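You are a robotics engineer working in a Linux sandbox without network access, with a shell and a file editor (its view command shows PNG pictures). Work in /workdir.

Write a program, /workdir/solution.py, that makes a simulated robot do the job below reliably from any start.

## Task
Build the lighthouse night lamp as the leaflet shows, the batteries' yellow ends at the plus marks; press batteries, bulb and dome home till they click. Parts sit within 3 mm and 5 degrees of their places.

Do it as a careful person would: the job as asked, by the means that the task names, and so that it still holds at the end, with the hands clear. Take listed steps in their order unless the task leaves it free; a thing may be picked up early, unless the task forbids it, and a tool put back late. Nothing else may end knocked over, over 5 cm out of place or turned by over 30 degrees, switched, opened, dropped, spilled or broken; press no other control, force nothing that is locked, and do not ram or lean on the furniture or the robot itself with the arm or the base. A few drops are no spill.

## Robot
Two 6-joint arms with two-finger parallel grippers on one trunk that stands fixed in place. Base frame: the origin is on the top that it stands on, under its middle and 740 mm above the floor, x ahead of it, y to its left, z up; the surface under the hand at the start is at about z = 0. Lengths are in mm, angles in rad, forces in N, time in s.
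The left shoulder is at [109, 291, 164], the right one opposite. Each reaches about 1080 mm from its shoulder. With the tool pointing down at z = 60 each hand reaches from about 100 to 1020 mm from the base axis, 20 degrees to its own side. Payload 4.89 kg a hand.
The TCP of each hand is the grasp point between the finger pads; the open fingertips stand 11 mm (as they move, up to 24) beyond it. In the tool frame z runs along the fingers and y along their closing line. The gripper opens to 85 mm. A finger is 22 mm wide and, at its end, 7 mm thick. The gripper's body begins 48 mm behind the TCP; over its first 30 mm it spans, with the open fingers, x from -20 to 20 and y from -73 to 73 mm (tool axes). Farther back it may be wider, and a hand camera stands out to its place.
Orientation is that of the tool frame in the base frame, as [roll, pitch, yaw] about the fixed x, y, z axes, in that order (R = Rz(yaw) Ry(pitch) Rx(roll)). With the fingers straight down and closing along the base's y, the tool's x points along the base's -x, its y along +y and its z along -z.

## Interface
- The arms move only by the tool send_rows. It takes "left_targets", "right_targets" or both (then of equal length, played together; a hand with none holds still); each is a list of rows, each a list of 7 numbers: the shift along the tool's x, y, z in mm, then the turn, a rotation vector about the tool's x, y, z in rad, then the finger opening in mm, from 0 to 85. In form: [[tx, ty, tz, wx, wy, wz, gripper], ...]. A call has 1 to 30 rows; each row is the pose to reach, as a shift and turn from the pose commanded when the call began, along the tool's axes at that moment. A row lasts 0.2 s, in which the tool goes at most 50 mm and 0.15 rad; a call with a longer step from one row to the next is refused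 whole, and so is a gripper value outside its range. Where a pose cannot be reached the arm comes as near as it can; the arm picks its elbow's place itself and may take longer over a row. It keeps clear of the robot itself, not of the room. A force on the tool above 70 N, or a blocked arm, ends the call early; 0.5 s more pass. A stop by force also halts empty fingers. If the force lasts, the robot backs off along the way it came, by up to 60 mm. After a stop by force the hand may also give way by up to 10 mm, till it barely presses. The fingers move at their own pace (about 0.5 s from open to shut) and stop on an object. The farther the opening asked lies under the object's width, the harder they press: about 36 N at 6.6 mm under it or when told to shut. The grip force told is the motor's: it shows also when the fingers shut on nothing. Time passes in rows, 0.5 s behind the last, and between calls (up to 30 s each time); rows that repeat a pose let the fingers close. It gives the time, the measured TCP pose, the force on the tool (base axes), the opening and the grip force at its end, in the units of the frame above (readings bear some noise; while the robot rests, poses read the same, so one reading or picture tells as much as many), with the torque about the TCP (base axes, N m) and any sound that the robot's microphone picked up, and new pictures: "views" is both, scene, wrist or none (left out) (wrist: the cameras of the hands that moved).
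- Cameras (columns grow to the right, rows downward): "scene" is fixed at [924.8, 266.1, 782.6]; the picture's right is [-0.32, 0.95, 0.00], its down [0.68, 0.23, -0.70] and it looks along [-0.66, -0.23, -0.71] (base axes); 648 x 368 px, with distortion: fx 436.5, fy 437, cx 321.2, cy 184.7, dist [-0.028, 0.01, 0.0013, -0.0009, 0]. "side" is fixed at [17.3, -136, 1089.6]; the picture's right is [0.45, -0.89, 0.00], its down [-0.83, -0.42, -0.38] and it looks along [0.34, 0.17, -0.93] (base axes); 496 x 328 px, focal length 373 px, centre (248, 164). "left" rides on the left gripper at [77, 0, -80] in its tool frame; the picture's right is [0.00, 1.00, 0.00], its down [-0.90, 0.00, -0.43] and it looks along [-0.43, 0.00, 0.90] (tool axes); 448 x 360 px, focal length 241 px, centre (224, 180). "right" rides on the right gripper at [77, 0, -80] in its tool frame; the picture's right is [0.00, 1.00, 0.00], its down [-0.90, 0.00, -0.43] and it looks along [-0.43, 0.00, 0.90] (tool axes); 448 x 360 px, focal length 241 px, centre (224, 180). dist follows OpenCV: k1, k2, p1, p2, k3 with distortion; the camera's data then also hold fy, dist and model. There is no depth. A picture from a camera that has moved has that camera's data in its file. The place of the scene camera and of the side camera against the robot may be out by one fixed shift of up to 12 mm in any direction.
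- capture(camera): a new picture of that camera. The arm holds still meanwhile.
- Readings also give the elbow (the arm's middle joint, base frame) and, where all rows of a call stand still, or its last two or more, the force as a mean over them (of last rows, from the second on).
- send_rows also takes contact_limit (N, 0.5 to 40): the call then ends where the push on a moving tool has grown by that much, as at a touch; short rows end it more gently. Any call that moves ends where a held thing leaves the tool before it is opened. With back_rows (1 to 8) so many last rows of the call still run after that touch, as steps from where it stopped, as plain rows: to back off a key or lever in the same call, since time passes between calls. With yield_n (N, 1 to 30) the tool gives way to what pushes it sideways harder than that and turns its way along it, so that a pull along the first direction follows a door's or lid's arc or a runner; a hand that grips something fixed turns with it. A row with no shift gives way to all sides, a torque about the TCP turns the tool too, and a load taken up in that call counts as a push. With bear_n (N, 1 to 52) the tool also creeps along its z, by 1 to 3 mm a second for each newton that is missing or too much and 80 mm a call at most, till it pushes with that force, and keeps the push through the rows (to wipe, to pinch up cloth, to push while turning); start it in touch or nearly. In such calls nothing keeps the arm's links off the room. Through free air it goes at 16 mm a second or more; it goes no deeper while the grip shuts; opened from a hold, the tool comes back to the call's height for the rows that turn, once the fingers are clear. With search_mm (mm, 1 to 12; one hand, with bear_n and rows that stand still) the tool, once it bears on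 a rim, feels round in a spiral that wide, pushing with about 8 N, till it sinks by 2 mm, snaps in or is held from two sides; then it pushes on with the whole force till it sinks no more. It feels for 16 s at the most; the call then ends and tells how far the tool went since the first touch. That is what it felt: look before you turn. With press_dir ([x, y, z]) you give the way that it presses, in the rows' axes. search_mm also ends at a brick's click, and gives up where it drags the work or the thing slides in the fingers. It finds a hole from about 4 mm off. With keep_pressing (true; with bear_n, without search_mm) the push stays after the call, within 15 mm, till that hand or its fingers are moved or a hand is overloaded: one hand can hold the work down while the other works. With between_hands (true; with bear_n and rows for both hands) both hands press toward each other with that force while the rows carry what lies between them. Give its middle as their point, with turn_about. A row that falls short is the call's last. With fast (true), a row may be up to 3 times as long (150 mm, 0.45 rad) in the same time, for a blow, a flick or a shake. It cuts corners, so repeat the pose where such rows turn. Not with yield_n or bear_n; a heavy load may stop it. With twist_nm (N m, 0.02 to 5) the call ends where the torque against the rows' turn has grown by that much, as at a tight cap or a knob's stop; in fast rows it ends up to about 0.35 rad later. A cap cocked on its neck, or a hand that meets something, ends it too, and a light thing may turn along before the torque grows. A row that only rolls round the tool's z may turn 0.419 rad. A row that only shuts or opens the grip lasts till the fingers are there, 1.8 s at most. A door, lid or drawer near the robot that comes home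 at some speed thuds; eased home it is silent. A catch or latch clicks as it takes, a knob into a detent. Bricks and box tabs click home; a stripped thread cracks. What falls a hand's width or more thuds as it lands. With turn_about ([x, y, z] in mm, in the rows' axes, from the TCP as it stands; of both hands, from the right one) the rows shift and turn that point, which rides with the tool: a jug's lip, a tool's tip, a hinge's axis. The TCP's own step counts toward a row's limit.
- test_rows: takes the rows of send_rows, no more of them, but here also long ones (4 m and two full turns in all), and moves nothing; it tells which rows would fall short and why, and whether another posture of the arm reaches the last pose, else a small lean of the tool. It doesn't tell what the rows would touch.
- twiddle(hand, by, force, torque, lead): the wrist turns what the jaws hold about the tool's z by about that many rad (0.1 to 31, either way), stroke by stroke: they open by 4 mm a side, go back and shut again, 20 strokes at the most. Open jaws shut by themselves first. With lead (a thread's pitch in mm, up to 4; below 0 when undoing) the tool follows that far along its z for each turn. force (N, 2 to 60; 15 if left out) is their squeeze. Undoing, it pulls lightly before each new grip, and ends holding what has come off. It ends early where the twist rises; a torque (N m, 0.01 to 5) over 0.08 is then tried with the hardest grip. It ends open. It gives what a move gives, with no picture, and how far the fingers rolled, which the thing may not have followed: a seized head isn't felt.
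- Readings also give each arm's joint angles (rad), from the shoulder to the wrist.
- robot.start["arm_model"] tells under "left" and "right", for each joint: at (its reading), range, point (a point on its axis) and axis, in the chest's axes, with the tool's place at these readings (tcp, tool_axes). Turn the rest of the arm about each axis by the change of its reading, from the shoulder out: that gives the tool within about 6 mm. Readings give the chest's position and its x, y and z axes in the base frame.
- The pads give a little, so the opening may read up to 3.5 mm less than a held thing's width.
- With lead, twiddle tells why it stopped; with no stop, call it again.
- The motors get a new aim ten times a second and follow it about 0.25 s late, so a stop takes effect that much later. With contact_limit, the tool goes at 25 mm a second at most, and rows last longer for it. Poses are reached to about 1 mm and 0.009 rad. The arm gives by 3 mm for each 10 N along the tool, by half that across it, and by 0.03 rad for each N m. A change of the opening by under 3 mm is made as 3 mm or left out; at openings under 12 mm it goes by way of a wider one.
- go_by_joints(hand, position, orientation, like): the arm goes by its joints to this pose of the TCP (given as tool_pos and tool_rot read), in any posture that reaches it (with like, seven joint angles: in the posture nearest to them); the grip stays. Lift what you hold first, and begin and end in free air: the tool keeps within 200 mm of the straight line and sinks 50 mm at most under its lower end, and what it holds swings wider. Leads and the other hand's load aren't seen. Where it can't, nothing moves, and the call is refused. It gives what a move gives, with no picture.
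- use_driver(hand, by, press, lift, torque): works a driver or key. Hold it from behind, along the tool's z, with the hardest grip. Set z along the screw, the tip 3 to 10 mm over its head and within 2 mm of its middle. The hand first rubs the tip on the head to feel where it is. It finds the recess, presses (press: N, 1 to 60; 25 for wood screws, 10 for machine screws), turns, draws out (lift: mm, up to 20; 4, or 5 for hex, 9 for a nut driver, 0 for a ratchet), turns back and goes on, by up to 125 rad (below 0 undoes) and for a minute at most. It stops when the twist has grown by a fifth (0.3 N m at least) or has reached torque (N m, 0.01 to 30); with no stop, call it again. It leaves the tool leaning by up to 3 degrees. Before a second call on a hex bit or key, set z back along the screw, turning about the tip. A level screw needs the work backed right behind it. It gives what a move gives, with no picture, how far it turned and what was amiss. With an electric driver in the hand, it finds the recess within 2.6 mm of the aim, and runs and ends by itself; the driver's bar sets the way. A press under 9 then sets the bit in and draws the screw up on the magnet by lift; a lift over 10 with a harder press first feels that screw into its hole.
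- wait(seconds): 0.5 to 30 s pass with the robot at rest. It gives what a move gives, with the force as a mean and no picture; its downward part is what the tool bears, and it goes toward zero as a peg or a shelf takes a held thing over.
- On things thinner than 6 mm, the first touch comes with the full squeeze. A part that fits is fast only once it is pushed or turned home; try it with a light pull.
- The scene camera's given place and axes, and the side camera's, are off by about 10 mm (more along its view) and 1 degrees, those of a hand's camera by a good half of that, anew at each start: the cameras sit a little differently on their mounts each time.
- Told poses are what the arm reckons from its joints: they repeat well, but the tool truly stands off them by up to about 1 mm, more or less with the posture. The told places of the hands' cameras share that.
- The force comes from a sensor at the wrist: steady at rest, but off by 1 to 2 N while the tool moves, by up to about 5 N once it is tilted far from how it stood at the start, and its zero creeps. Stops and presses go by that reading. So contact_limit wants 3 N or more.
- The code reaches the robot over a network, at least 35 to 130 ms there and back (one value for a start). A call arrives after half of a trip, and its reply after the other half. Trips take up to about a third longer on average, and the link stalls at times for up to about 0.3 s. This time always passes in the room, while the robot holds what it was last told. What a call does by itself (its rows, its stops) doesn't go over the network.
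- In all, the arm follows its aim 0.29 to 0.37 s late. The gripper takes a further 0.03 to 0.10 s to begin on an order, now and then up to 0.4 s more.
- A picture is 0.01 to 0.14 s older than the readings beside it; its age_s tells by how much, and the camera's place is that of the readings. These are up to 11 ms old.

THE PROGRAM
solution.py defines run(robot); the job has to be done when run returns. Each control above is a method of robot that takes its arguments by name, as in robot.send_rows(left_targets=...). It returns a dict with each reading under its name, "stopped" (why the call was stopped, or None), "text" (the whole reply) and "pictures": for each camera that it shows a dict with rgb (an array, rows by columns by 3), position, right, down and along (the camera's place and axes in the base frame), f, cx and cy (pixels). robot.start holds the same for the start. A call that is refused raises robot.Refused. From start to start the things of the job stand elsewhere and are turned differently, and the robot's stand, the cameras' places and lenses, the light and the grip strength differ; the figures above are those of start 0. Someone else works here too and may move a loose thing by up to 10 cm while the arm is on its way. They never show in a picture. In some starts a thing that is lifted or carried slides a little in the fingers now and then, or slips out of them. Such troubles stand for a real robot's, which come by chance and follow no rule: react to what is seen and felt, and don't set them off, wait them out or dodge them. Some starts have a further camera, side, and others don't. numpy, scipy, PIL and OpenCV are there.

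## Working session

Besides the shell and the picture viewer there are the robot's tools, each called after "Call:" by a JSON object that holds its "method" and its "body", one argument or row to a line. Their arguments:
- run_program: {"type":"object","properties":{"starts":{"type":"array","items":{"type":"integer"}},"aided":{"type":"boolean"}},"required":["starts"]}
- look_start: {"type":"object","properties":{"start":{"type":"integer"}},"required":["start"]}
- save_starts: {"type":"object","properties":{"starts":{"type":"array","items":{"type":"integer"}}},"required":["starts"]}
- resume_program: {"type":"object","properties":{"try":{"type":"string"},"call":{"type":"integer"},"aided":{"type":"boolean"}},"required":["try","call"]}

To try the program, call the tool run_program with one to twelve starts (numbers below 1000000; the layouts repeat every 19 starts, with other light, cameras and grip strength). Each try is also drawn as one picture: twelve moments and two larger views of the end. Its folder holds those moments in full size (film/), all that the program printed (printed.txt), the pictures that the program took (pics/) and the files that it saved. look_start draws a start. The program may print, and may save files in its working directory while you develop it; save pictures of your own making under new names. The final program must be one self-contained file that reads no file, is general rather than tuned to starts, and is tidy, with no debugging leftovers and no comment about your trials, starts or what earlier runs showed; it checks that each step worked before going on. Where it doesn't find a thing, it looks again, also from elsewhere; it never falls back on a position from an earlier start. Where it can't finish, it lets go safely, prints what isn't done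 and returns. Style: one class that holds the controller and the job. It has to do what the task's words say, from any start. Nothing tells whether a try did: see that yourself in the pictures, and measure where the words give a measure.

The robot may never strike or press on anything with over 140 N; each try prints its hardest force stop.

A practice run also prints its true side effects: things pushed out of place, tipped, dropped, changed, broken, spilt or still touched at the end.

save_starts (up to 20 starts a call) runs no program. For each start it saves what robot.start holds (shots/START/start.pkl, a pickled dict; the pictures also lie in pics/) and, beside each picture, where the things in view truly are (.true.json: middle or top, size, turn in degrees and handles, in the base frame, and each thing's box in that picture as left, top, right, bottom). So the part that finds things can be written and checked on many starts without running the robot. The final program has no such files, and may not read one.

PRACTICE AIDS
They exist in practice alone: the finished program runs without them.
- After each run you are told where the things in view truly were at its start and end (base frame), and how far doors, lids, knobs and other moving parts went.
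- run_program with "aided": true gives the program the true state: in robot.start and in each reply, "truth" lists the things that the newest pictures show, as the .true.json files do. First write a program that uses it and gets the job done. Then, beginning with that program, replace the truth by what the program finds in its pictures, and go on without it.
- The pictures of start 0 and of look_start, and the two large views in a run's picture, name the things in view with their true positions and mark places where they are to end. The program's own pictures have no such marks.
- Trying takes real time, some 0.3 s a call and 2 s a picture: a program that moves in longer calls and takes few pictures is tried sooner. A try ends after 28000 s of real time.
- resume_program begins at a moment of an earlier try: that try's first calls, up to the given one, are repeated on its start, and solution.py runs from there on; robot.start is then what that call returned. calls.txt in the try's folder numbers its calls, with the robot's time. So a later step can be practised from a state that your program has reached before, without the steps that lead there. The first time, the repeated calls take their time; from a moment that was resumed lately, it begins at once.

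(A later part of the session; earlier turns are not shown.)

```bash
cd /workdir; sed -n 520,1075p solution.py
```

```text
    return points[:, :2] / np.maximum(points[:, 2:], 1) * view.focal + view.middle


def pixels_at(image, places):
    return cv2.remap(image, places.astype(np.float32), None, cv2.INTER_LINEAR, borderMode=cv2.BORDER_REPLICATE)


def cast(shape, origin, rays):
    """Where rays from one origin first meet a shape, in rays' lengths, and on which of its pieces."""
    if not len(shape.planes):
        return np.full(len(rays), np.inf), np.zeros(len(rays), int)
    slope = rays.astype(np.float32) @ shape.planes[:, :3].T
    reach = -(shape.planes @ np.append(origin, 1).astype(np.float32)) / np.where(slope == 0, 1e-9, slope)
    enter = np.maximum.reduceat(np.where(slope < 0, reach, -np.inf), shape.firsts, axis=1)
    leave = np.minimum.reduceat(np.where(slope < 0, np.inf, reach), shape.firsts, axis=1)
    enter[(enter > leave) | (leave < 0)] = np.inf
    return enter.min(1), shape.opaque[enter.argmin(1)]


def screened(view, points, others):
    """Which points of the base frame the robot or other things hide from a view."""
    eye = view.camera[:3, 3]
    rays = points - eye
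    lengths = np.linalg.norm(rays, axis=1)
    balls = view.balls[:, :3] - eye
    along = np.clip(unit(rays) @ balls.T, 0, lengths[:, None])
    hidden = ((balls ** 2).sum(1) - 2 * along * (unit(rays) @ balls.T) + along ** 2 < view.balls[:, 3] ** 2).any(1)
    for other in others + view.carried:
        middle = carry(other.frame, other.shape.middle) - eye
        nearest = np.clip(rays @ middle / lengths ** 2, 0, 1)[:, None] * rays
        near = ~hidden & (np.linalg.norm(nearest - middle, axis=1) < other.shape.radius)
        if near.any():
            reach = cast(other.shape, carry(inverse(other.frame), eye), rays[near] @ other.frame[:3, :3])[0]
            hidden[near] = (1 - reach) * lengths[near] > 2.5
    return hidden


def outline(shape, frame, view, others, fineness=11):
    """Points on the edges that a shape shows in a view, or None if it shows too few."""
    local = inverse(view.camera) @ frame
    middle = carry(local, shape.middle)
    if middle[2] < 30:
        return None
    corners = carry(local, shape.points)
    flat = project(view, corners).astype(np.float32)
    step = np.clip(shape.radius * view.focal / middle[2], 22, 55) / fineness
    loops = [first + cv2.convexHull(flat[first:last], returnPoints=False)[:, 0] for first, last in shape.spans]
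    starts, ends = np.concatenate(loops), np.concatenate([np.roll(loop, -1) for loop in loops])
    sides = flat[ends] - flat[starts]
    lengths = np.minimum(np.linalg.norm(sides, axis=1), 900) * (np.minimum(corners[starts, 2], corners[ends, 2]) > 20)
    marks = np.arange(step / 2, lengths.sum(), step)
    side = np.minimum(np.searchsorted(np.cumsum(lengths), marks), len(lengths) - 1)
    share = ((np.cumsum(lengths)[side] - marks) / (lengths[side] + 1e-9))[:, None]
    points = shape.points[starts[side]] * share + shape.points[ends[side]] * (1 - share)
    piece = np.repeat(np.arange(len(loops)), [len(loop) for loop in loops])[side]
    normals = unit(sides[side] @ np.array([[0.0, -1.0], [1.0, 0.0]]))
    seen = carry(local, points)
    places = project(view, seen)
    beside = np.column_stack([(places + 0.6 * normals - view.middle) / view.focal, np.ones(len(places))])
    reach, behind = cast(shape, inverse(local)[:3, 3], beside @ local[:3, :3])
    open_to_view = reach > seen[:, 2] - 1.5
    keep = open_to_view & np.all((places > 4) & (places < np.array(view.image.shape[1::-1]) - 5), axis=1)
    if keep.sum() >= 8:
        keep[keep] = ~screened(view, carry(frame, points[keep]), others)
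    if keep.sum() < 8:
        return None
    inner, outer = shape.colours[piece], np.where(np.isfinite(reach), shape.colours[behind], "")
    hollow = shape.hollow[piece]
    weights = np.where((inner == outer) | shape.faint[piece], 0.3, 1.0)
    return Record(points=points[keep], places=places[keep], normals=(normals * np.where(hollow, -1, 1)[:, None])[keep],
                  inner=inner[keep], outer=outer[keep], weights=weights[keep], view=view,
                  share=weights[keep].sum() / weights[open_to_view].sum())


def match(edges, reach):
    """Looks across each edge for the step of colour that it should show, up to so many pixels off."""
    offsets = np.arange(-np.ceil(reach) - 3, np.ceil(reach) + 3.1, 0.5)
    strip = pixels_at(edges.view.image, edges.places[:, None] + offsets[:, None] * edges.normals[:, None])
    change = strip[:, 5:-3] - strip[:, 3:-5]
    light = change.mean(-1, keepdims=True)
    steps = np.sqrt(light[..., 0] ** 2 + 1.5 * ((change - light) ** 2).sum(-1)) / (strip[:, 4:-4].mean(-1) + 40)
    inside, outside, offsets = strip[:, 1:-7], strip[:, 7:-1], offsets[4:-4]
    fitting = np.ones_like(steps)
    for colour in set(edges.inner):
        chosen = edges.inner == colour
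        ours, theirs = likeness(colour, inside[chosen]), likeness(colour, outside[chosen])
        stands_out = ramp(2 * (ours - theirs) - 0.4)
        stands_out[(edges.outer[chosen] == colour) | (colour in ("grey", "brown"))] = 1
        fitting[chosen] = ramp(ours + 0.5) * stands_out
    before, here, after = steps[:, :-2], steps[:, 1:-1], steps[:, 2:]
    merit = (here >= before) * (here > after) * fitting[:, 1:-1] * here ** 2 / (here ** 2 + 0.035 ** 2)
    best = (merit * np.sqrt(here) * np.exp(-0.5 * (offsets[1:-1] / (0.8 * reach)) ** 2)).argmax(1)
    row = np.arange(len(best))
    a, b, c = before[row, best], here[row, best], after[row, best]
    edges.offsets = offsets[1:-1][best] + np.clip(0.25 * (c - a) / (2 * b - a - c + 1e-9), -0.3, 0.3)
    edges.merits = merit[row, best]
    edges.goals = edges.places + edges.offsets[:, None] * edges.normals
    return edges


def pulls(edges, frame, camera, reach):
    """Each edge's miss in pixels, its weight, and how the miss changes as the point moves (base axes)."""
    view, seen = edges.view, carry(inverse(camera) @ frame, edges.points)
    misses = ((project(view, seen) - edges.goals) * edges.normals).sum(1)
    slopes = np.column_stack([edges.normals, -(edges.normals * seen[:, :2]).sum(1) / seen[:, 2]]) * view.focal / seen[:, 2:]
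    weights = edges.weights * edges.merits / (1 + (misses / (0.3 + 0.35 * reach)) ** 2) ** 2 / (0.5 + 0.2 * reach) ** 2
    return misses, weights, slopes @ camera[:3, :3].T


def support(edges):
    """The share of the edges that lie on a fitting step of colour."""
    return float(edges.weights @ (edges.merits * np.exp(-0.5 * (edges.offsets / 0.9) ** 2)) / edges.weights.sum())


def fit(shape, frame, views, others, slack, reaches=(6, 3, 2), axes=np.eye(3)):
    """Moves a shape from a first guess till its edges lie on those of the pictures.

    slack tells how far the guess may be off, along and about the three axes.
    """
    frame, moved, stiffness = frame.copy(), np.zeros(6), np.diag(1 / np.square(slack))
    for reach in reaches:
        found = [match(edges, reach) for edges in (outline(shape, frame, view, others) for view in views) if edges]
        for _ in range(3 if found else 0):
            middle, lhs, rhs = carry(frame, shape.middle), stiffness.copy(), stiffness @ moved
            for edges in found:
                misses, weights, slopes = pulls(edges, frame, edges.view.camera, reach)
                rows = np.hstack([slopes @ axes, np.cross(carry(frame, edges.points) - middle, slopes) @ axes])
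                lhs, rhs = lhs + 0.5 * rows.T @ (rows * weights[:, None]), rhs + 0.5 * rows.T @ (weights * misses)
            change = -np.linalg.solve(lhs, rhs)
            moved += change
            frame = shift(*(middle + axes @ change[:3])) @ turn(axes @ change[3:]) @ shift(*-middle) @ frame
    return judge(shape, frame, views, others)


def judge(shape, frame, views, others):
    """A pose with how well the pictures bear it out (score) and how much of it they show (shown)."""
    found = [match(edges, 2) for edges in (outline(shape, frame, view, others) for view in views) if edges]
    shown = sum(edges.share for edges in found)
    score = sum(support(edges) * edges.share for edges in found) / max(shown, 0.4)
    return Record(frame=frame, score=score, shown=shown)


def colouring(shape, frame, views, others):
    """The share of a shape's visible faces that have their own colours in the pictures."""
    aims = np.vstack([shape.middle + share * (shape.points - shape.middle) for share in (0.3, 0.6, 0.9)])
    passes = []
    for view in views:
        eye = carry(inverse(frame), view.camera[:3, 3])
        reach, piece = cast(shape, eye, aims - eye)
        for colour in set(shape.colours):
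            met = np.isfinite(reach) & (shape.colours[piece] == colour)
            if met.any():
                points = carry(frame, eye + reach[met, None] * (aims[met] - eye))
                pixels = pixels_at(view.image, project(view, carry(inverse(view.camera), points))[None])[0]
                passes += list(ramp(likeness(colour, pixels))[~screened(view, points, others)])
    return float(np.mean(passes)) if passes else 0.0


def mount_camera(shape, frame, views, lens, others, slack):
    """Fits a hand camera's mount together with the place and heading of a shape that stands level."""
    stiffness, moved = np.diag(1 / np.square([*slack, 12, 12, 15, 0.03, 0.03, 0.03])), np.zeros(9)
    for reach in (22, 16, 12, 8, 5, 3, 2, 2):
        for view in views:
            view.camera = view.tool @ lens
        found = [match(edges, reach) for edges in (outline(shape, frame, view, others) for view in views) if edges]
        for _ in range(4):
            lhs, rhs = stiffness.copy(), stiffness @ moved
            for edges in found:
                camera, points = edges.view.tool @ lens, carry(frame, edges.points)
                misses, weights, slopes = pulls(edges, frame, camera, reach)
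                rows = np.hstack([slopes[:, :2], np.cross(points - frame[:3, 3], slopes)[:, 2:], -slopes @ camera[:3, :3],
                                  -np.cross(points - camera[:3, 3], slopes) @ camera[:3, :3]])
                lhs, rhs = lhs + rows.T @ (rows * weights[:, None]), rhs + rows.T @ (weights * misses)
            change = -np.linalg.solve(lhs, rhs)
            moved += change
            frame = shift(change[0], change[1], 0) @ frame @ turn(Z * change[2])
            lens = lens @ shift(*change[3:6]) @ turn(change[6:])
    for view in views:
        view.camera = view.tool @ lens
    return frame, lens


# ---------------------------------------------------------------------------- finding things

WORK_LOW, WORK_HIGH = np.array([-20.0, -640.0]), np.array([640.0, 640.0])


def ground(base, points):
    """The height at which a part rests on the table, the board, the base or in the bulb's holder."""
    local = carry(inverse(base), points)[..., :2]
    x, y = np.moveaxis(np.abs(local), -1, 0)
    island = 6.4 * ((x < 125) & (y < 85)) + 13.6 * ((x < 106) & (y < 72))
    return BOARD_TOP * ((x < 390) & (y < 140)) + island + HOLDER_SEAT * (np.linalg.norm(local - HOLDER_AT, axis=-1) < 6)


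def on_table(base, points):
    local = carry(inverse(base), points)
    return (np.abs(local[..., 0]) < 545) & (np.abs(local[..., 1] + 20) < 330)


def covered(view, things):
    """Which pixels of a picture some things cover."""
    mask = np.zeros(view.image.shape[:2], np.uint8)
    for thing in things:
        corners = carry(inverse(view.camera) @ thing.frame, thing.shape.points)
        for first, last in thing.shape.spans:
            ahead = corners[first:last][corners[first:last, 2] > 5]
            if len(ahead) > 2:
                cv2.fillConvexPoly(mask, cv2.convexHull(np.clip(project(view, ahead), -9999, 9999).astype(np.int32)), 1)
    return mask


def patches_of(colour, view, base, others):
    """How far each pixel has more of a colour than the top that it shows; the robot and other things count nothing."""
    hidden, balls = covered(view, others), carry(inverse(view.camera), view.balls[:, :3])
    for pixel, depth, radius in zip(project(view, balls), balls[:, 2], view.balls[:, 3]):
        if depth > 1.5 * radius:
            cv2.circle(hidden, np.clip(pixel, -9999, 9999).astype(int).tolist(), int(radius * view.focal / depth), 1, -1)
    free = cv2.dilate(hidden, np.ones((5, 5))) == 0
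    tops = np.max([(k + 1) * covered(view, [Record(shape=top, frame=base)]) for k, top in enumerate(TOPS)], 0)
    like = likeness(colour, cv2.blur(view.image, (2, 2))).astype(np.float32)
    usual = np.zeros_like(like)
    for top in np.unique(tops[free]):
        usual[tops == top] = np.median(like[free & (tops == top)])
    return np.clip(like - cv2.dilate(usual, np.ones((5, 5))) - 0.6, 0, 4) * ramp(like) * free


def spots(kind, view, base, others, low=WORK_LOW, high=WORK_HIGH):
    """Places where a view shows a patch of a kind's colour and about its size, as (strength, place)."""
    cell, girth = 3.0, np.median(kind.size)
    grid = np.stack(np.meshgrid(np.arange(low[0], high[0], cell), np.arange(low[1], high[1], cell), [0.0]), -1)[:, :, 0]
    grid[..., 2] = (min(girth, kind.size[2]) + BOARD_TOP) / 2
    seen = carry(inverse(view.camera), grid)
    places = project(view, seen.reshape(-1, 3)).reshape(*grid.shape[:2], 2)
    inside = np.all((places > 0) & (places < view.image.shape[1::-1]), axis=-1) & (seen[..., 2] > 40) & on_table(base, grid)
    patches = pixels_at(patches_of(kind.colour, view, base, others), places) * inside
    patches -= cv2.morphologyEx(patches, cv2.MORPH_OPEN, np.ones((int(1.6 * girth / cell + 4),) * 2))
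    response = cv2.GaussianBlur(patches, (0, 0), 0.38 * girth / cell)
    peaks = (response == cv2.dilate(response, np.ones((int(0.6 * girth / cell + 2),) * 2))) & (response > 0.25) & inside
    return list(zip(response[peaks] * np.minimum(1, 420 / seen[peaks][:, 2]), grid[peaks]))


def showing(views, point, radius, others, most=3, further=1.8):
    """The views that show most of a ball, and from nearest."""
    probes, ranked = point + radius * np.array([0 * X, X, -X, Y, -Y, Z / 2]), []
    for view in views:
        seen = carry(inverse(view.camera), probes)
        pixels = project(view, seen)
        good = (seen[:, 2] > 40) & np.all((pixels > 4) & (pixels < np.array(view.image.shape[1::-1]) - 4), axis=1)
        share = np.mean(good & ~screened(view, probes, others)) if good.any() else 0
        if share >= 0.5:
            ranked.append((np.linalg.norm(seen[0]) / share ** 2, view))
    ranked.sort(key=lambda entry: entry[0])
    return [view for cost, view in ranked[:most] if cost < further * ranked[0][0]]


def scale_of(view, point):
    """How many pixels a mm spans at a point."""
    return view.focal / max(carry(inverse(view.camera), point)[2], 40)


def slope_field(view, colour, blur):
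    """For each pixel, the direction in which a picture grows more like a colour."""
    if (colour, blur) not in view.fields:
        like = cv2.GaussianBlur(likeness(colour, view.image).astype(np.float32), (0, 0), 0.8 * blur)
        slope = np.dstack(np.gradient(like)[::-1]) * blur
        near = ramp(cv2.dilate(like, np.ones((4 * blur + 1,) * 2)) + 0.5)
< truncated lines 268-296 >
...yond < 0.6 * size) & (beyond[::-1] < 15))
    for rest in rests:
        upright = abs(rest[2, 2]) > 0.99
        span = 360 if not upright else 360 / kind.folds if kind.folds else 1
        for angle in np.arange(0, span, 12 if size > 70 else 18):
            lying = turn(Z * angle * DEG) @ rest
            yield from (shift(point[0], point[1], level) @ lying for level in levels)
            for k, lean in itertools.product(edges, (0.22,) if size > 45 else (0.25, 0.5)):
                axis, height = np.cross(Z, base[:3, k] * np.sign(local[k])), carry(rest, kind.centre)[2]
                yield shift(point[0], point[1], height + 5) @ turn(axis * lean) @ shift(0, 0, -height) @ lying


def spot_fit(kind, point, views, base, others, rests, spread):
    """The best pose of a part near a point."""
    swept = sorted((sweep(kind.shape, guess, views[:2], spread) for guess in guesses(kind, point, base, rests)),
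                   key=lambda entry: -entry[0])
    wide = 5 * max(0.8, scale_of(views[0], point))
    return max((fit(kind.shape, frame, views, others, [4, 4, 1.5, 0.07, 0.07, 0.2], (wide, 0.6 * wide, 2, 2))
                for _, frame in swept[:4]), key=lambda found: found.score)


def candidates(kind, views, base, others, rests, wanted, **region):
    """Poses in which the views may show parts of some kind, the best first."""
    size, found, tried = kind.size.max(), [], []
    for _, point in sorted((s for view in views for s in spots(kind, view, base, others, **region)), key=lambda s: -s[0]):
        sure = [carry(f.frame, kind.centre) for f in found if f.score > 0.62 and f.shown > 0.9]
        if len(sure) >= wanted or len(tried) >= 45:
            break
        chosen = showing(views, point, 0.4 * size, others)
        if chosen and all(np.linalg.norm((point - other)[:2]) > 4 + 0.2 * size for other in tried + sure):
            tried.append(point)
            found.append(spot_fit(kind, point, chosen, base, others, rests, 8 + 0.25 * size))
            found = [f for f in found if not any(g.score > f.score and overlap(kind, f.frame, kind, g.frame) for g in found)]
    return sorted(found, key=lambda f: -f.score)


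def perches(kind, views, base, others, low=WORK_LOW, high=WORK_HIGH):
    """Points at any height where several views show one of a kind's colours, the strongest first, with that colour."""
    girth, found = np.median(kind.size), []
    grid = np.stack(np.meshgrid(*[np.arange(a, b, 4.0) for a, b in zip((*low, 4), (*high, 120))]), -1)
    open_air = on_table(base, grid) & (grid[..., 2] > ground(base, grid) + 2)
    loose = [other for other in others if other.shape is not BASE_SHAPE]
    for colour in kind.marks:
        votes = np.zeros((3, *open_air.shape), np.float32)
        for view in views:
            blur = 0.3 * girth * view.focal / view.camera[2, 3]
            patches = cv2.GaussianBlur(patches_of(colour, view, base, loose), (0, 0), blur)
            places = project(view, carry(inverse(view.camera), grid.reshape(-1, 3)))
            vote = ndimage.map_coordinates(patches, places.T[::-1], order=1).reshape(1, *open_air.shape)
            votes = np.sort(np.concatenate([votes, vote]), 0)[1:]
        response = (votes[0] + np.sqrt(votes[1] * votes[2])) * open_air
        peaks = (response == ndimage.maximum_filter(response, int(girth / 4 + 2))) & (response > 0.2)
        found += [(strength, point, colour) for strength, point in zip(response[peaks], grid[peaks])]
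    return [entry[1:] for entry in sorted(found, key=lambda entry: -entry[0])]


def attitudes(kind, step=22 * DEG):
    """Turns of a part, spread evenly over all that it can take."""
    for tilt in np.linspace(0, np.pi, int(np.pi / step) + 1):
        for way in np.linspace(0, 2 * np.pi, int(2 * np.pi * np.sin(tilt) / step) + 1, endpoint=False):
            for spin in np.arange(0, np.pi - 0.1, step) if kind.folds == 2 else (0,):
                yield turn(Z * way) @ turn(Y * tilt) @ turn(Z * spin)


def fallen(kind, views, base, others, **region):
    """Poses in which the views may show a part that has come to lie on or against something, the best first."""
    found = []
    for point, colour in perches(kind, views, base, others, **region)[:6]:
        chosen = showing(views, point, 0.4 * kind.size.max(), others, further=3.0)
        if len(chosen) > 1 and all(f.score < 0.62 for f in found):
            starts = [shift(*point) @ attitude @ shift(*-kind.marks[colour]) for attitude in attitudes(kind)]
            swept = sorted((sweep(kind.shape, start, chosen, 4 + 0.1 * kind.size.max(), (-6, 0, 6)) for start in starts),
                           key=lambda entry: -entry[0])
            wide = 6 * max(0.8, scale_of(chosen[0], point))
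            found += [fit(kind.shape, frame, chosen, others, [4, 4, 4, 0.25, 0.25, 0.25], (wide, wide, 0.6 * wide, 3, 2, 2))
                      for _, frame in swept[:8]]
    return sorted((f for f in found if f.shown > 1 and f.score > 0.5), key=lambda f: -f.score)


def around(point, reach):
    """The part of the table about a point."""
    return dict(low=np.maximum(point[:2] - reach, WORK_LOW), high=np.minimum(point[:2] + reach, WORK_HIGH))


def contains(kind, frame, points):
    """Whether any of some points lies inside a part."""
    return min(distance_to(solid, points).min() for solid in placed(frame, kind.solids)) < 0


def overlap(kind, frame, other, other_frame):
    """Whether two parts could not both be where they are thought to be."""
    return contains(other, other_frame, carry(frame, np.vstack([kind.centre, (kind.centre + kind.skin[::7, :3]) / 2])))


def settle(kind, frame, views, base, others, spread=3.0):
    """Fits a part that lies loose; if it may be at rest on the level, it is taken to be so (rest tells how)."""
    wide = max(3.0, 1.5 * spread * scale_of(views[0], frame[:3, 3]))
    free = fit(kind.shape, frame, views, others, [spread, spread, 2, 0.15, 0.15, 0.2], (wide, 0.6 * wide, 3, 2, 2))
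    middle = carry(free.frame, kind.centre)
    level = ground(base, middle)
    free.rest = None
    # The pictures tell little about how a small round part leans.
    lean, margin = (14 * DEG, 0.2) if kind.size.max() < 30 else (8 * DEG, 0.07)
    for number, rest in enumerate(kind.rests):
        if kind.folds in (0, 4) and number:
            spun = free.frame @ turn(Z * (np.arctan2(*free.frame[2, 1::-1]) - np.arctan2(*rest[2, 1::-1]))) \
                if abs(rest[2, 2]) < 0.99 else free.frame
        else:
            spun = max((free.frame @ turn(Z * np.pi * k) for k in range(1 + (kind.folds == 2))),
                       key=lambda f: f[2, :3] @ rest[2, :3])
        height = level + carry(rest, kind.centre)[2]
        if angle_between(spun[2, :3], rest[2, :3]) < lean and abs(middle[2] - height) < 4:
            flat = shift(middle[0], middle[1], height) @ swing(spun[:3, :3] @ rest[2, :3], Z) @ shift(*-middle) @ spun
            found = fit(kind.shape, flat, views, others, [3, 3, 1e-3, 1e-4, 1e-4, 0.2], (3, 2, 2))
            if found.score > free.score - margin:
                found.rest = number
                return found
            if angle_between(spun[2, :3], rest[2, :3]) < 4 * DEG and abs(middle[2] - height) < 2.2:
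                free.rest = number
    return free


def credit(kind, found, views, base, others):
    """How far a fit of a loose part is to be believed: by its edges, its colours and the way it lies."""
    points = carry(found.frame, kind.shape.points)
    sunk = -min(points[:, 2].min(), distance_to(placed(base, BOARD_SOLIDS)[0], points).min())
    looks = found.score + 0.3 * colouring(kind.shape, found.frame, views, others)
    return looks * min(1, found.shown) + 0.04 * (found.rest is not None) - 0.04 * max(0, sunk - 1.5)


def end_over_end(kind, frame):
    return frame @ shift(0, 0, kind.size[2]) @ turn(Y * np.pi)


def way_up(kind, frame, up):
    """A pose with its top end toward some direction, if the part looks the same from both ends."""
    return end_over_end(kind, frame) if kind.name == "tube" and frame[:3, 2] @ up < 0 else frame


def toppling(base, point):
    """Where the top of a thing points that stands, or has fallen off the nearest edge of the board."""
    local = carry(inverse(base), point)[:2]
    edge = np.argmax(np.abs(local) - (390, 140))
    return 2 * Z + base[:3, edge] * np.sign(local[edge])


def fit_in_hand(kind, frame, view):
    """Fits a held part: as it was gripped, else slid along the fingers, else tipped between them."""
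    axes, middle = view.tool[:3, :3], carry(frame, kind.centre)
    roll = 0.08 if kind.folds == 4 and abs(axes[:, 2] @ frame[:3, 2]) > 0.95 else 0.01
    best = Record(**vars(fit(kind.shape, frame, [view], [], [0.5, 0.3, 0.6, 0.01, 0.015, roll], (4, 3, 2), axes)), slid=False)
    for enough, margin, step, tilts, slack in ((0.72, 0.1, 2, (0,), [0.3, 0.3, 1.5, 0.01, 0.01, roll]),
                                               (0.48, 0.25, 4, (0, 0.15, -0.15, 0.3, -0.3), [1, 0.3, 2, 0.01, 0.08, roll])):
        if best.score < enough:
            starts = [shift(*(middle + axes[:, 2] * along)) @ turn(axes[:, 1] * tilt) @ shift(*-middle) @ frame
                      for along in range(-12, 13, step) for tilt in tilts]
            found = max((fit(kind.shape, start, [view], [], slack, (4, 3, 2), axes) for start in starts),
                        key=lambda f: f.score - 0.012 * np.linalg.norm(carry(f.frame, kind.centre) - middle))
            if found.score > best.score + margin:
                best = Record(**vars(found), slid=True)
    return best


def misfit(kind, frame, goal):
    """How far a part is from a pose: aside, above, and in angle."""
    way = carry(frame, kind.centre) - carry(goal, kind.centre)
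    angle = angle_between(frame[:3, 2], goal[:3, 2])
    if kind.folds:
        angle = max(angle, abs(wrap(yaw_of(inverse(goal) @ frame), 2 * np.pi / kind.folds)))
    return Record(aside=np.hypot(way[0], way[1]), above=way[2], angle=angle)


def find_base(views):
    """The base's pose from the plate's blue, or None."""
    points = []
    for view in views:
        rows, columns = np.nonzero(cv2.erode(np.uint8(likeness("blue", view.image) > 2.2), np.ones((2, 2))))
        rays = np.column_stack([(np.column_stack([columns, rows]) - view.middle) / view.focal, np.ones(len(rows))])
        rays = rays @ view.camera[:3, :3].T
        points.append(view.camera[:3, 3] + rays * ((BOARD_TOP + 6.4 - view.camera[2, 3]) / np.minimum(rays[:, 2:], -0.1)))
    bins = [np.arange(a, b, 4.0) for a, b in zip(WORK_LOW[::-1], WORK_HIGH[::-1])]
    blue = np.float32(np.histogram2d(*np.vstack(points)[:, 1::-1].T, bins)[0] > 0)
    best = (0, None)
    for yaw in np.arange(0, 180, 4) * DEG:
        stencil = np.stack(np.meshgrid(*[np.arange(-160, 161, 4.0)] * 2, [0]), -1)[:, :, 0] @ turn(Z * yaw)[:3, :3]
        plate = (np.abs(stencil[..., 0]) < 125) & (np.abs(stencil[..., 1]) < 85)
        land = (np.abs(stencil[..., 0]) < 95) & (np.abs(stencil[..., 1]) < 62)
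        merits = cv2.filter2D(blue, -1, np.float32(plate * 1.3 - land * 2.0 - 0.3), borderType=cv2.BORDER_CONSTANT)
        row, column = np.unravel_index(merits.argmax(), merits.shape)
        if merits.max() > best[0]:
            best = (merits.max(), shift(*(WORK_LOW + 4.0 * np.array([column, row]) + 2), BOARD_TOP) @ turn(Z * yaw))
    if best[0] < 120:
        return None
    found = [fit(BASE_SHAPE, best[1] @ turn(Z * flip), views, [], [15, 15, 12, 0.03, 0.03, 0.06], (12, 8, 5, 3, 2))
             for flip in (0, np.pi)]
    frame = max(found, key=lambda f: f.score).frame
    return shift(frame[0, 3], frame[1, 3], BOARD_TOP) @ turn(Z * yaw_of(frame))


def find_leaflet(views, base):
    """The pose of the leaflet, which stands behind the board and leans back."""
    guess = base @ shift(0, 169, -BOARD_TOP) @ turn(Z * np.pi / 2) @ turn(Y * 26.5 * DEG)
    sheet = shape_of([slab("white", (0, 2), (-210, 210), (0, 297))])
    tried = [fit(sheet, shift(*base[:3, 0] * aside) @ guess, views, [], [12, 25, 0.1, 0.003, 0.003, 0.04], (14, 9, 5, 3, 2))
             for aside in range(-75, 76, 25)]
    return max(tried, key=lambda found: found.score)


# ---------------------------------------------------------------------------- ways to hold things

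STEEPEST = 63 * DEG
SPINS = [turn(Z * angle * DEG) for angle in range(0, 360, 15)]


def levelled(kind, frame):
    """A pose of a round part, spun about its axis so that its y is level."""
    if kind.folds not in (0, 4) or abs(frame[2, 2]) > (0.9 if kind.folds else 0.9999):
        return frame
    return frame @ turn(Z * np.arctan2(frame[2, 1], frame[2, 0]))


def alike(kind, frame):
    """All poses in which a part looks as it does in this one."""
    return [levelled(kind, frame) @ spin for spin in (SPINS[::len(SPINS) // kind.folds] if kind.folds else SPINS)]


def awkwardness(tool):
    """A cost for a tool that leans or closes askew; infinite if it leans too far."""
    lean = np.arccos(np.clip(-tool[2, 2], -1, 1))
    return np.inf if lean > STEEPEST or abs(tool[2, 1]) > 0.35 else (lean / 0.6) ** 2 + 0.5 * lean + 6 * abs(tool[2, 1])


def grips_on(kind, frame, skews):
    """Ways to take a part as it lies, each with the tool's pose in the part's frame (local) and a cost.

    With a skew the fingers come down turned by that angle, and their closing turns the part square to them.
    """
    for number, (height, width, line) in enumerate(kind.grips[:1] if any(skews) else kind.grips):
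        for closing in [spin[:3, 1] for spin in SPINS] if line is None else (line, -line):
            for tilt in np.arange(0, 360, 15) * DEG:
                along = carry(turn(closing * tilt), X if closing[2] else -Z)
                axes = pose(np.column_stack([np.cross(closing, along), closing, along]))
                cost = awkwardness(frame @ axes) + (1.0 if line is Z else 0.15 * number)
                lean = (frame @ axes)[2, 0]
                for inset, skew in itertools.product((11, 8.5, 7, 5.5, 4), skews) if np.isfinite(cost) else ():
                    # A leaning finger reaches lowest with one corner of its pad.
                    corner = np.sign(lean) * (PAD_HALF_WIDTH - inset) * (abs(lean) > 0.2)
                    span = width * np.cos(skew) + min(kind.size[2], 2 * PAD_HALF_WIDTH + width) * abs(np.sin(skew))
                    for aside in {0, corner, *((6.5, -6.5) if inset < 6 else ())}:
                        yield Record(local=shift(0, 0, height) @ axes @ shift(aside, 0, inset - fingertip(width)), width=width,
                                     span=span, skew=skew, cost=cost + 0.08 * (11 - inset) + 0.06 * abs(aside) + abs(skew))


def grip_pose(kind, frame, grip):
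    """Where the tool has to be for a grip on a part."""
    middle = carry(frame, kind.centre)
    return shift(*middle) @ turn(Z * grip.skew) @ shift(*-middle) @ frame @ grip.local


# ---------------------------------------------------------------------------- the job
```

```bash
cd /workdir; sed -n 1075,1500p solution.py
```

```text
SURE, LIKELY, POSSIBLE, FAINT = 0.6, 0.42, 0.33, 0.2
LOOKOUTS = np.array([(390, -370, 10), (170, -170, 10), (230, 380, 10)])
HOVER, BACK = 45.0, 55.0
# Where a part is tried round its seat: toward the camera, in which way the pictures tell least, and along the closing line.
PROBES = sorted(((0.9 * column + 0.45 * (row % 2), 0.78 * row) for column in range(-4, 5) for row in range(-2, 3)),
                key=lambda probe: np.hypot(probe[0] - 0.4, 1.5 * probe[1]))[:24]


class LampBuilder:
    """Finds the kit's parts with the hand cameras and puts the lamp together."""

    def __init__(self, robot):
        self.robot, self.reading = robot, robot.start
        self.opening = {side: OPEN for side in SIDES}
        self.gain = {side: np.ones(3, np.float32) for side in SIDES}
        self.lens = {}
        for side in SIDES:
            shot = robot.start["pictures"][side]
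            camera = pose(np.column_stack([shot["right"], shot["down"], shot["along"]]), shot["position"])
            self.lens[side] = inverse(self.tool(side)) @ pose(Rotation.from_matrix(camera[:3, :3]).as_matrix(), camera[:3, 3])
        self.base = self.leaflet = self.holder = self.held = None
        self.parts = [Record(kind=kind, shape=kind.shape, frame=None, rest=None, place=None, near=None, pointed=0 * Z,
                             staged=False, doubtful=False, clicked=False, presses=0, attempts=0)
                      for kind in KIT for _ in kind.places]
        self.shunned, self.heard_click, self.attempts, self.bumps = [], False, 0, 0

    # ------------------------------------------------------------------------ what is where

    def lying(self, without=None):
        """The parts whose places are known and that no hand holds."""
        return [part for part in self.parts
                if part.frame is not None and part is not without and not (self.held and self.held.part is part)]

    def known(self, without=None):
        """The things that may hide others."""
        fixed = [Record(shape=BASE_SHAPE, frame=self.base), Record(shape=LEAFLET_SHAPE, frame=self.leaflet)]
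        return fixed + self.lying(without)

    def obstacles(self, without=None):
        if self.base is None:
            return [block((250, -700, 0), (800, 700, 270))]
        solids = placed(self.base, ROOM_SOLIDS + BOARD_SOLIDS + BASE_SOLIDS) + placed(self.leaflet, LEAFLET_SOLIDS)
        return solids + [solid for part in self.lying(without) for solid in placed(part.frame, part.kind.solids)]

    def load(self, side):
        """What a hand holds, as balls in the tool frame."""
        if not self.held or self.held.side != side:
            return np.zeros((0, 4))
        points = carry(self.held.local, self.held.part.kind.skin[::3, :3])
        return np.column_stack([points, np.ones(len(points))])

    # ------------------------------------------------------------------------ looking

    def picture(self, side):
        """A view from a hand's camera, with the parts of the robot that may stand in it."""
        self.send(side, [self.tool(side)], views="wrist")
        shot, tool, hand = self.reading["pictures"][side], self.tool(side), hand_balls(self.width(side))
        hand = hand[(hand[:, 0] < 30) & (hand[:, 2] > -110)]
        balls = [MAST, self.body_balls(OTHER[side]), self.body_balls(side)[:np.sum(LINK_OF < 4)],
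                 np.column_stack([carry(tool, hand[:, :3]), hand[:, 3] + 1.2])]
        balls += [beads(SHOULDER * flip * [1, 1, 0], SHOULDER * flip, 7, 70) for flip in MIRROR.values()]
        image = cv2.GaussianBlur(shot["rgb"].astype(np.float32), (0, 0), 0.6) * self.gain[side]
        return Record(image=image, side=side, tool=tool, camera=tool @ self.lens[side], focal=shot["f"],
                      middle=np.array([shot["cx"], shot["cy"]]) - 0.5, balls=np.vstack(balls), fields={}, carried=[])

    def get_bearings(self, side):
        """Finds the base, and with it how one hand's camera sits and what it takes for grey; gives the views."""
        views, rough = [], None
        for y in (0, 220, -220):
            views += filter(None, [self.look_at((300, y, 20), 400, 75 * DEG, sides=[side], screens=False)])
            rough = find_base(views) if views else None
            if rough is not None:
                break
        if rough is None:
            raise RuntimeError("the lamp's base is nowhere to be seen")
        if self.base is None:
            self.base, self.leaflet = rough, find_leaflet(views, rough).frame
        for azimuth, distance, elevation in ((180, 215, 65), (90, 235, 60), (270, 190, 75)):
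            views.append(self.look_at(carry(rough, 16 * Z), distance, elevation * DEG, sides=[side], azimuth=azimuth * DEG))
        for spot in LOOKOUTS:
            views.append(self.look_at(spot * MIRROR[side], 330, 78 * DEG, sides=[side], screens=False))
        views = list(filter(None, views))
        self.base, self.lens[side] = mount_camera(BASE_SHAPE, rough, views, self.lens[side], [], [20, 20, 0.1])
        if judge(BASE_SHAPE, self.base, views, []).score < LIKELY:
            raise RuntimeError(f"the {side} hand's camera does not show the base clearly")
        rock = carry(self.base, [(x, y, ISLAND_TOP) for x in range(-30, 0, 5) for y in range(-40, 60, 8)])
        grey = np.median(np.vstack([pixels_at(view.image, project(view, carry(inverse(view.camera), rock))[None])[0]
                                    for view in showing(views, rock.mean(0), 40, [])]), 0)
        self.gain[side] = np.float32(grey.mean() / grey)
        for view in views:
            view.image *= self.gain[side]
        return views

    def identify(self, views, least, tumbled=False, **region):
        """Looks for the parts whose places are not known; tells whether all are known now."""
        for kind in KIT:
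            missing = [part for part in self.parts if part.kind is kind and part.frame is None]
            rests = kind.rests if tumbled else [kind.rests[k] for k in kind.usual]
            found = candidates(kind, views, self.base, self.known(), rests, len(missing), **region) if missing else []
            if missing and tumbled and len(views) > 1 and not any(f.score > SURE and f.shown > 1 for f in found):
                found += fallen(kind, views, self.base, self.known(), **region)
                found.sort(key=lambda f: -f.score * min(f.shown, 1.2))
            for candidate in found:
                if missing and candidate.score >= least and self.has_room(kind, candidate.frame):
                    part = missing.pop()
                    up = toppling(self.base, candidate.frame[:3, 3]) + 4 * part.pointed
                    part.frame, part.rest = way_up(kind, candidate.frame, up), None
        return all(part.frame is not None for part in self.parts)

    def has_room(self, kind, frame, without=None):
        """Whether a part could be in a pose; of built parts, which nest, only its middle has to keep out."""
        middle = carry(frame, kind.centre)
        taken = any(overlap(kind, frame, part.kind, part.frame) if part.place is None else
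                    part.kind.name not in ("bulb", "house") and contains(part.kind, part.frame, middle)
                    for part in self.lying(without))
        return on_table(self.base, middle) and not taken

    def comb(self, views):
        """Looks over the whole table from nearer, till all parts are known."""
        rows = [[(x, y, 10) for y in range(-480, 481, 160)][::1 - 2 * (k % 2)] for k, x in enumerate((140, 300, 450))]
        for spot in itertools.chain(*rows):
            view = self.look_at(spot, 240, 72 * DEG, screens=False)
            if view:
                views.append(view)
                if self.identify([view], SURE, tumbled=True):
                    return True
        return self.identify(views, LIKELY, tumbled=True)

    def survey(self):
        """Finds the base, the leaflet and all parts."""
        for side in SIDES:
            self.line(side, shift(0, 0, max(0, 380 - self.tool(side)[2, 3])) @ self.tool(side), 42)
        views, first = self.get_bearings("left"), self.base
        views += self.get_bearings("right")
        self.base = blend(first, self.base, 0.5)
        self.leaflet, place = find_leaflet(views, self.base).frame, shift(*HOLDER_AT, 0)
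        seen = showing(views, (self.base @ place)[:3, 3], 9, self.known(), 4)
        found = fit(HOLDER_SHAPE, self.base @ place, seen, [], [3, 3, 1e-3, 1e-4, 1e-4, 1e-4], (4, 3, 2))
        self.holder = Record(shape=HOLDER_SHAPE, frame=found.frame, place=inverse(self.base) @ found.frame)
        return self.identify(views, SURE) or self.identify(views, LIKELY) or self.comb(views)

    def seek(self, part, near):
        """Finds a part that is no longer where it was: near a point, about the lamp, or anywhere on the table."""
        part.pointed = 0 * Z if part.frame is None else part.frame[:3, 2]
        part.frame, views = None, []
        for spot in (near, self.base[:3, 3]):
            for number, elevation in enumerate((78, 62, 62)):
                views += filter(None, [self.look_at((spot[0], spot[1], 15), 290, elevation * DEG, unlike=views, screens=False)])
                if number and self.identify(views, (SURE, LIKELY)[number - 1], tumbled=True, **around(spot, 190)):
                    return
        if not self.comb(views) and part.frame is None:
            raise RuntimeError(f"the {part.kind.name} is nowhere to be seen")

    def refit(self, part, views, thorough, least=LIKELY):
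        """Brings a loose part's pose up to date; tells whether the views show it about there."""
        kind, others = part.kind, self.known(part)
        starts = [part.frame]
        if thorough:
            middle = carry(part.frame, kind.centre)
            starts.append(spot_fit(kind, middle, views, self.base, others, kind.rests, 12).frame)
            if part.near is not None:
                starts += [found.frame for found in fallen(kind, views, self.base, others, **around(middle, 35))[:1]]
            starts += [end_over_end(kind, start) for start in starts if kind.name == "bulb"]
        found = max((settle(kind, start, views, self.base, others) for start in starts),
                    key=lambda f: credit(kind, f, views, self.base, others) + self.has_room(kind, f.frame, part))
        if found.score < least or not self.has_room(kind, found.frame, part):
            return False
        part.frame, part.rest = way_up(kind, found.frame, part.frame[:3, 2]), found.rest
        return True

    def locate(self, part):
        """Finds exactly how a loose part and its neighbours lie now; gives the views of it.

        Glare and shadow depend on where a camera stands, so each further look is taken from elsewhere.
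        """
        in_vain = []
        for least in (LIKELY, LIKELY, LIKELY, POSSIBLE, POSSIBLE, POSSIBLE):
            if part.frame is None:
                self.seek(part, self.base[:3, 3] if part.near is None else part.near)
            middle, views = carry(part.frame, part.kind.centre), []
            # A small part needs a third view; and after a failure, other views may show what these have missed.
            for elevation in (64, 48, 55)[:2 + (part.kind.name == "bulb" or part.attempts > 3)]:
                views += filter(None, [self.look_at(middle, 110 + 0.9 * part.kind.size.max(), elevation * DEG,
                                                    unlike=views + in_vain, without=part)])
            if views and self.refit(part, views, True, least):
                if self.check_neighbours(part, views):
                    return views
            else:
                in_vain += views
                self.seek(part, middle)
        raise RuntimeError(f"the {part.kind.name} cannot be made out")

    def check_neighbours(self, part, views):
        """Follows up the loose parts near one; tells whether they all were where they were thought to be."""
        for other in self.lying(part):
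            middle = carry(other.frame, other.kind.centre)
            if other.place is None and np.linalg.norm(middle - part.frame[:3, 3]) < 150:
                seen = showing(views, middle, 0.4 * other.kind.size.max(), self.known(other))
                if seen and judge(other.shape, other.frame, seen, self.known(other)).shown > 0.8 \
                        and not (self.refit(other, seen, False) or self.refit(other, seen, True)):
                    self.seek(other, middle)
                    return np.linalg.norm(carry(other.frame, other.kind.centre) - middle) < 10
        return True

    # ------------------------------------------------------------------------ moving

    def tool(self, side):
        angles = Rotation.from_euler("xyz", self.reading[side + "_tool_rot"])
        return pose(angles.as_matrix(), self.reading[side + "_tool_pos"])

    def joints(self, side):
        return np.delete(self.reading[side + "_joint angles"], 2)

    def width(self, side):
        return self.reading[side + "_gripper_width"]

    def rows(self, side, poses):
        """Poses of the base frame as rows; the turns run on past a half turn."""
        now, rows, last = self.tool(side), [], np.zeros(3)
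        for goal in poses:
            spin = turn_between(now, goal)
            last = min(spin, spin - 2 * np.pi * unit(spin), key=lambda v: np.linalg.norm(v - last))
            rows.append([*carry(inverse(now), goal[:3, 3]).tolist(), *last.tolist(), self.opening[side]])
        return {side + "_targets": rows}

    def send(self, side, poses, opening=None, **options):
        """Plays poses as the rows of one call; gives the reason if it was stopped."""
        if opening is not None:
            self.opening[side] = float(np.clip(opening, 0, OPEN))
        try:
            self.reading = self.robot.send_rows(**self.rows(side, poses), **options)
        except self.robot.Refused as refusal:
            return str(refusal)
        self.heard_click |= bool(re.search(r"heard:.*(snap|click)", self.reading["text"]))
        return self.reading["stopped"]

    def in_reach(self, side, poses):
        """Asks the robot whether it would follow these poses."""
        try:
            answer = self.robot.test_rows(**self.rows(side, poses))["text"]
        except self.robot.Refused:
            return True
        return "fall short" not in answer

    def play(self, side, poses, stride=42.0, **options):
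        """Follows a fine string of poses in rows as long as allowed; gives the reason if it was stopped."""
        rows, last = [], self.tool(side)
        for here, then in zip(poses, list(poses[1:]) + [None]):
            if then is None or np.linalg.norm(then[:3, 3] - last[:3, 3]) > stride \
                    or np.linalg.norm(turn_between(last, then)) > 0.13:
                rows.append(here)
                last = here
        for first in range(0, len(rows), 22):
            batch = rows[first:first + 22]
            stopped = self.send(side, batch, **options)
            if stopped:
                return stopped
            miss = inverse(self.tool(side)) @ batch[-1]
            if np.linalg.norm(miss[:3, 3]) > 7 or np.trace(miss[:3, :3]) < 1 + 2 * np.cos(0.02):
                return "fell short"
        return None

    def line(self, side, goal, stride=25.0, **options):
        return self.play(side, glide(self.tool(side), goal, min(stride / 3, 4.0))[1:], stride, **options)

    def trim(self, side, goal):
        """Takes out what a move has left of its error."""
        for _ in range(3):
            now = self.tool(side)
            if np.linalg.norm(now[:3, 3] - goal[:3, 3]) < 0.45:
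                break
            self.send(side, [pose(now[:3, :3], goal[:3, 3])])

    def set_fingers(self, side, opening):
        self.send(side, [self.tool(side)] * 2, opening)

    def body_balls(self, side):
        """The whole of one arm as balls in the base frame."""
        tools, arm = arm_at(side, self.joints(side))
        hand = np.vstack([hand_balls(self.width(side)), self.load(side)])
        return np.vstack([np.column_stack([arm[0], ARM_RADII]), np.column_stack([carry(tools[0], hand[:, :3]), hand[:, 3]])])

    def scene(self, side, without=None, parked=True):
        """What one arm must keep clear of, with the other arm where it parks or where it is."""
        other = OTHER[side]
        if parked:
            tools, arm = arm_at(other, PARKED)
            hand = beads(carry(tools[0], (0, 0, -120)), tools[0][:3, 3], 3, 100)
            balls = np.vstack([np.column_stack([arm[0], ARM_RADII]), hand])
        else:
            balls = self.body_balls(other)
        return Record(solids=self.obstacles(without), arm=balls)

    def route(self, side, goal, scene, spare):
        """Postures that lead to the goal posture with room to spare, or None."""
        start, opening, load = self.joints(side), self.width(side), self.load(side)
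        room = np.minimum([14, spare], clearance(side, [start, goal], opening, scene, load).min(0) - 1.5)

        def passable(a, b):
            way = between(a, b)
            return all(np.all(clearance(side, way[k::4], opening, scene, load) >= room) for k in (2, 0, 1, 3) if len(way) > k)

        if passable(start, goal):
            return [start, goal]
        ends = arm_at(side, [start, goal])[0]
        for height in (130, 190, 260, 340, 430):
            for back in (0, 70):
                vias = []
                for end in ends:
                    place = (end @ shift(0, 0, -back))[:3, 3]
                    vias.append(joints_for(side, pose(end[:3, :3], (place[0], place[1], max(place[2], height)))))
                for chosen in (vias[:1], vias[1:], vias):
                    path = [start, *chosen, goal]
                    if all(q is not None for q in chosen) and all(passable(a, b) for a, b in zip(path, path[1:])):
                        return path
        return grow_path(start, goal, passable)

    def travel(self, side, goal):
        """Takes an arm to a posture through free air; tells whether it got there."""
        if goal is not PARKED:
            self.park(OTHER[side])
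        scene = self.scene(side, parked=False)
        for spare in (4, 25):
            path = self.route(side, goal, scene, spare)
            if path is None:
                continue
            legs = [between(a, b, 0.005) for a, b in zip(path, path[1:]) if np.abs(a - b).max() > 0.004]
            if legs and clearance(side, np.vstack(legs)[::12], self.width(side), scene)[:, 1].min() < 25:
                marks = np.vstack([leg[np.linspace(0, len(leg) - 1, 28 // len(legs) + 1).astype(int)[1:]] for leg in legs])
                if not self.in_reach(side, arm_at(side, marks)[0]):
                    continue
            for leg in legs:
                stopped = self.play(side, arm_at(side, leg)[0][1:])
                if stopped:
                    if re.search("force|blocked", stopped):
                        self.recoil(side, leg)
                    return False
            return np.abs(self.joints(side) - goal).max() < 0.04
        return False

    def recoil(self, side, leg):
        """Goes back along a way on which the arm has met something."""
        here = np.abs(leg - self.joints(side)).max(1).argmin()
        self.play(side, arm_at(side, leg[max(0, here - 70):here + 1][::-1])[0], 20)
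        self.bumps += 1
        if self.bumps > 2:
            raise RuntimeError("the arms keep meeting something that the cameras have not shown")

    def park(self, side):
        if np.abs(self.joints(side) - PARKED).max() > 0.04 and not any(self.travel(side, PARKED) for _ in range(3)):
            raise RuntimeError(f"the {side} arm cannot get out of the way")

    def effort(self, side, joints):
        """A measure of how long it takes to get to a posture."""
        way = np.abs(joints - self.joints(side)) * [1, 1, 1, 0.6, 0.6, 0.35]
        return way.max() + 0.8 * (np.abs(self.joints(OTHER[side]) - PARKED).max() > 0.04)

    def vantages(self, target, distance, elevation, sides=SIDES, azimuth=None, unlike=(), without=None, screens=True):
        """Postures from which a hand's camera has a free sight of a point, the best first."""
        found = []
        for side, far, tilt, around in itertools.product(sides, (1, 1.25, 1.6), (0, 12, -12, 25, -25), range(0, 360, 15)):
            if not 25 * DEG <= elevation + tilt * DEG <= 91 * DEG:
                continue
            camera = viewpoint(target, distance * far, around * DEG, elevation + tilt * DEG)
            joints = joints_for(side, camera @ inverse(self.lens[side]))
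            if joints is not None:
                cost = 0.5 * self.effort(side, joints) + 3 * (far - 1) + abs(tilt) / 35
                cost += sum(4 * max(0.0, 0.8 - angle_between(camera[:3, 2], view.camera[:3, 2])) for view in unlike)
                cost += 0 if azimuth is None else 2 * abs(wrap(around * DEG - azimuth))
                found.append((cost, side, joints, camera[:3, 3]))
        scenes = {side: self.scene(side) for side in sides}
        walls = COLUMN["left"] + COLUMN["right"]
        if screens:
            walls = walls + [solid for solid in self.obstacles(without) if top_of(solid) > target[2] + 8]
        share = np.linspace(0.12, 0.95, 25)
        for room in (14, 2):
            for _, side, joints, eye in sorted(found, key=lambda f: f[0]):
                gaps = clearance(side, joints, OPEN, scenes[side])[0]
                if gaps[0] >= 15 and gaps[1] >= room and not self.is_shunned(side, arm_at(side, joints)[0][0]):
                    sight, spread = target + share[:, None] * (eye - target), 20 * (1 - share)
                    balls = np.vstack([MAST, np.column_stack([arm_at(side, joints)[1][0], ARM_RADII])])
                    if np.all((cdist(sight, balls[:, :3]) - balls[:, 3]).min(1) > spread) \
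                            and all(np.all(distance_to(solid, sight) > 0.6 * spread) for solid in walls):
                        yield side, joints

    def is_shunned(self, side, tool):
        """Whether a pose is much like one that the arm could not get to."""
        return any(np.linalg.norm(tool[:3, 3] - bad[:3, 3]) < 45 and np.linalg.norm(turn_between(tool, bad)) < 0.33
                   for other, bad in self.shunned if other == side)

    def look_at(self, target, distance, elevation, **wishes):
        """Takes a picture of a point; None if no hand can get a sight of it."""
        choices = (choice for more in ({}, {"screens": False})
                   for choice in self.vantages(np.array(target, float), distance, elevation, **{**wishes, **more}))
        for side, joints in itertools.islice(choices, 12):
            if self.travel(side, joints):
                if self.width(side) < OPEN - 5:
                    self.set_fingers(side, OPEN)
                return self.picture(side)
            self.shunned.append((side, arm_at(side, joints)[0][0]))
        return None

    # ------------------------------------------------------------------------ planning

    def berth(self, side, tool, wide, narrow, scene, bare):
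        """A cost for working at a pose and leaving it upward or backward; infinite if there is no room.

        The open fingers have to clear the scene, and the shut ones the scene without the part (bare).
        """
        ways = [tool] + [way for s in (0.15, 0.45, 1) for way in (shift(0, 0, HOVER * s) @ tool, tool @ shift(0, 0, -BACK * s))]
        joints = [joints_for(side, way) for way in ways]
        if any(q is None for q in joints) or np.abs(np.array(joints) - joints[0]).max() > 1 \
                or self.is_shunned(side, ways[-1]) or self.is_shunned(side, ways[-2]):
            return np.inf
        gap, room = clearance(side, [joints[0]] + joints[1::2], narrow, bare).min(0)
        if gap >= 1.2 and room >= -5:
            gap, room = np.minimum((gap, room), clearance(side, joints[::2], min(wide, OPEN), scene).min(0))
        return np.inf if gap < 1.2 or room < -5 else 0.15 * max(0, 4.5 - gap) + 0.1 * max(0, 14 - room)

    def plan(self, part, goals, worst=9.0, skews=(0,)):
        """The best arm, grip and goal for bringing a part into one of some poses, given as (cost, pose); or None."""
        part.frame = levelled(part.kind, part.frame)
        full = {side: self.scene(side) for side in SIDES}
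        bare = {side: self.scene(side, part) for side in SIDES}
        ends, options, berths, best = {}, [], {}, Record(cost=worst, side=None)
```

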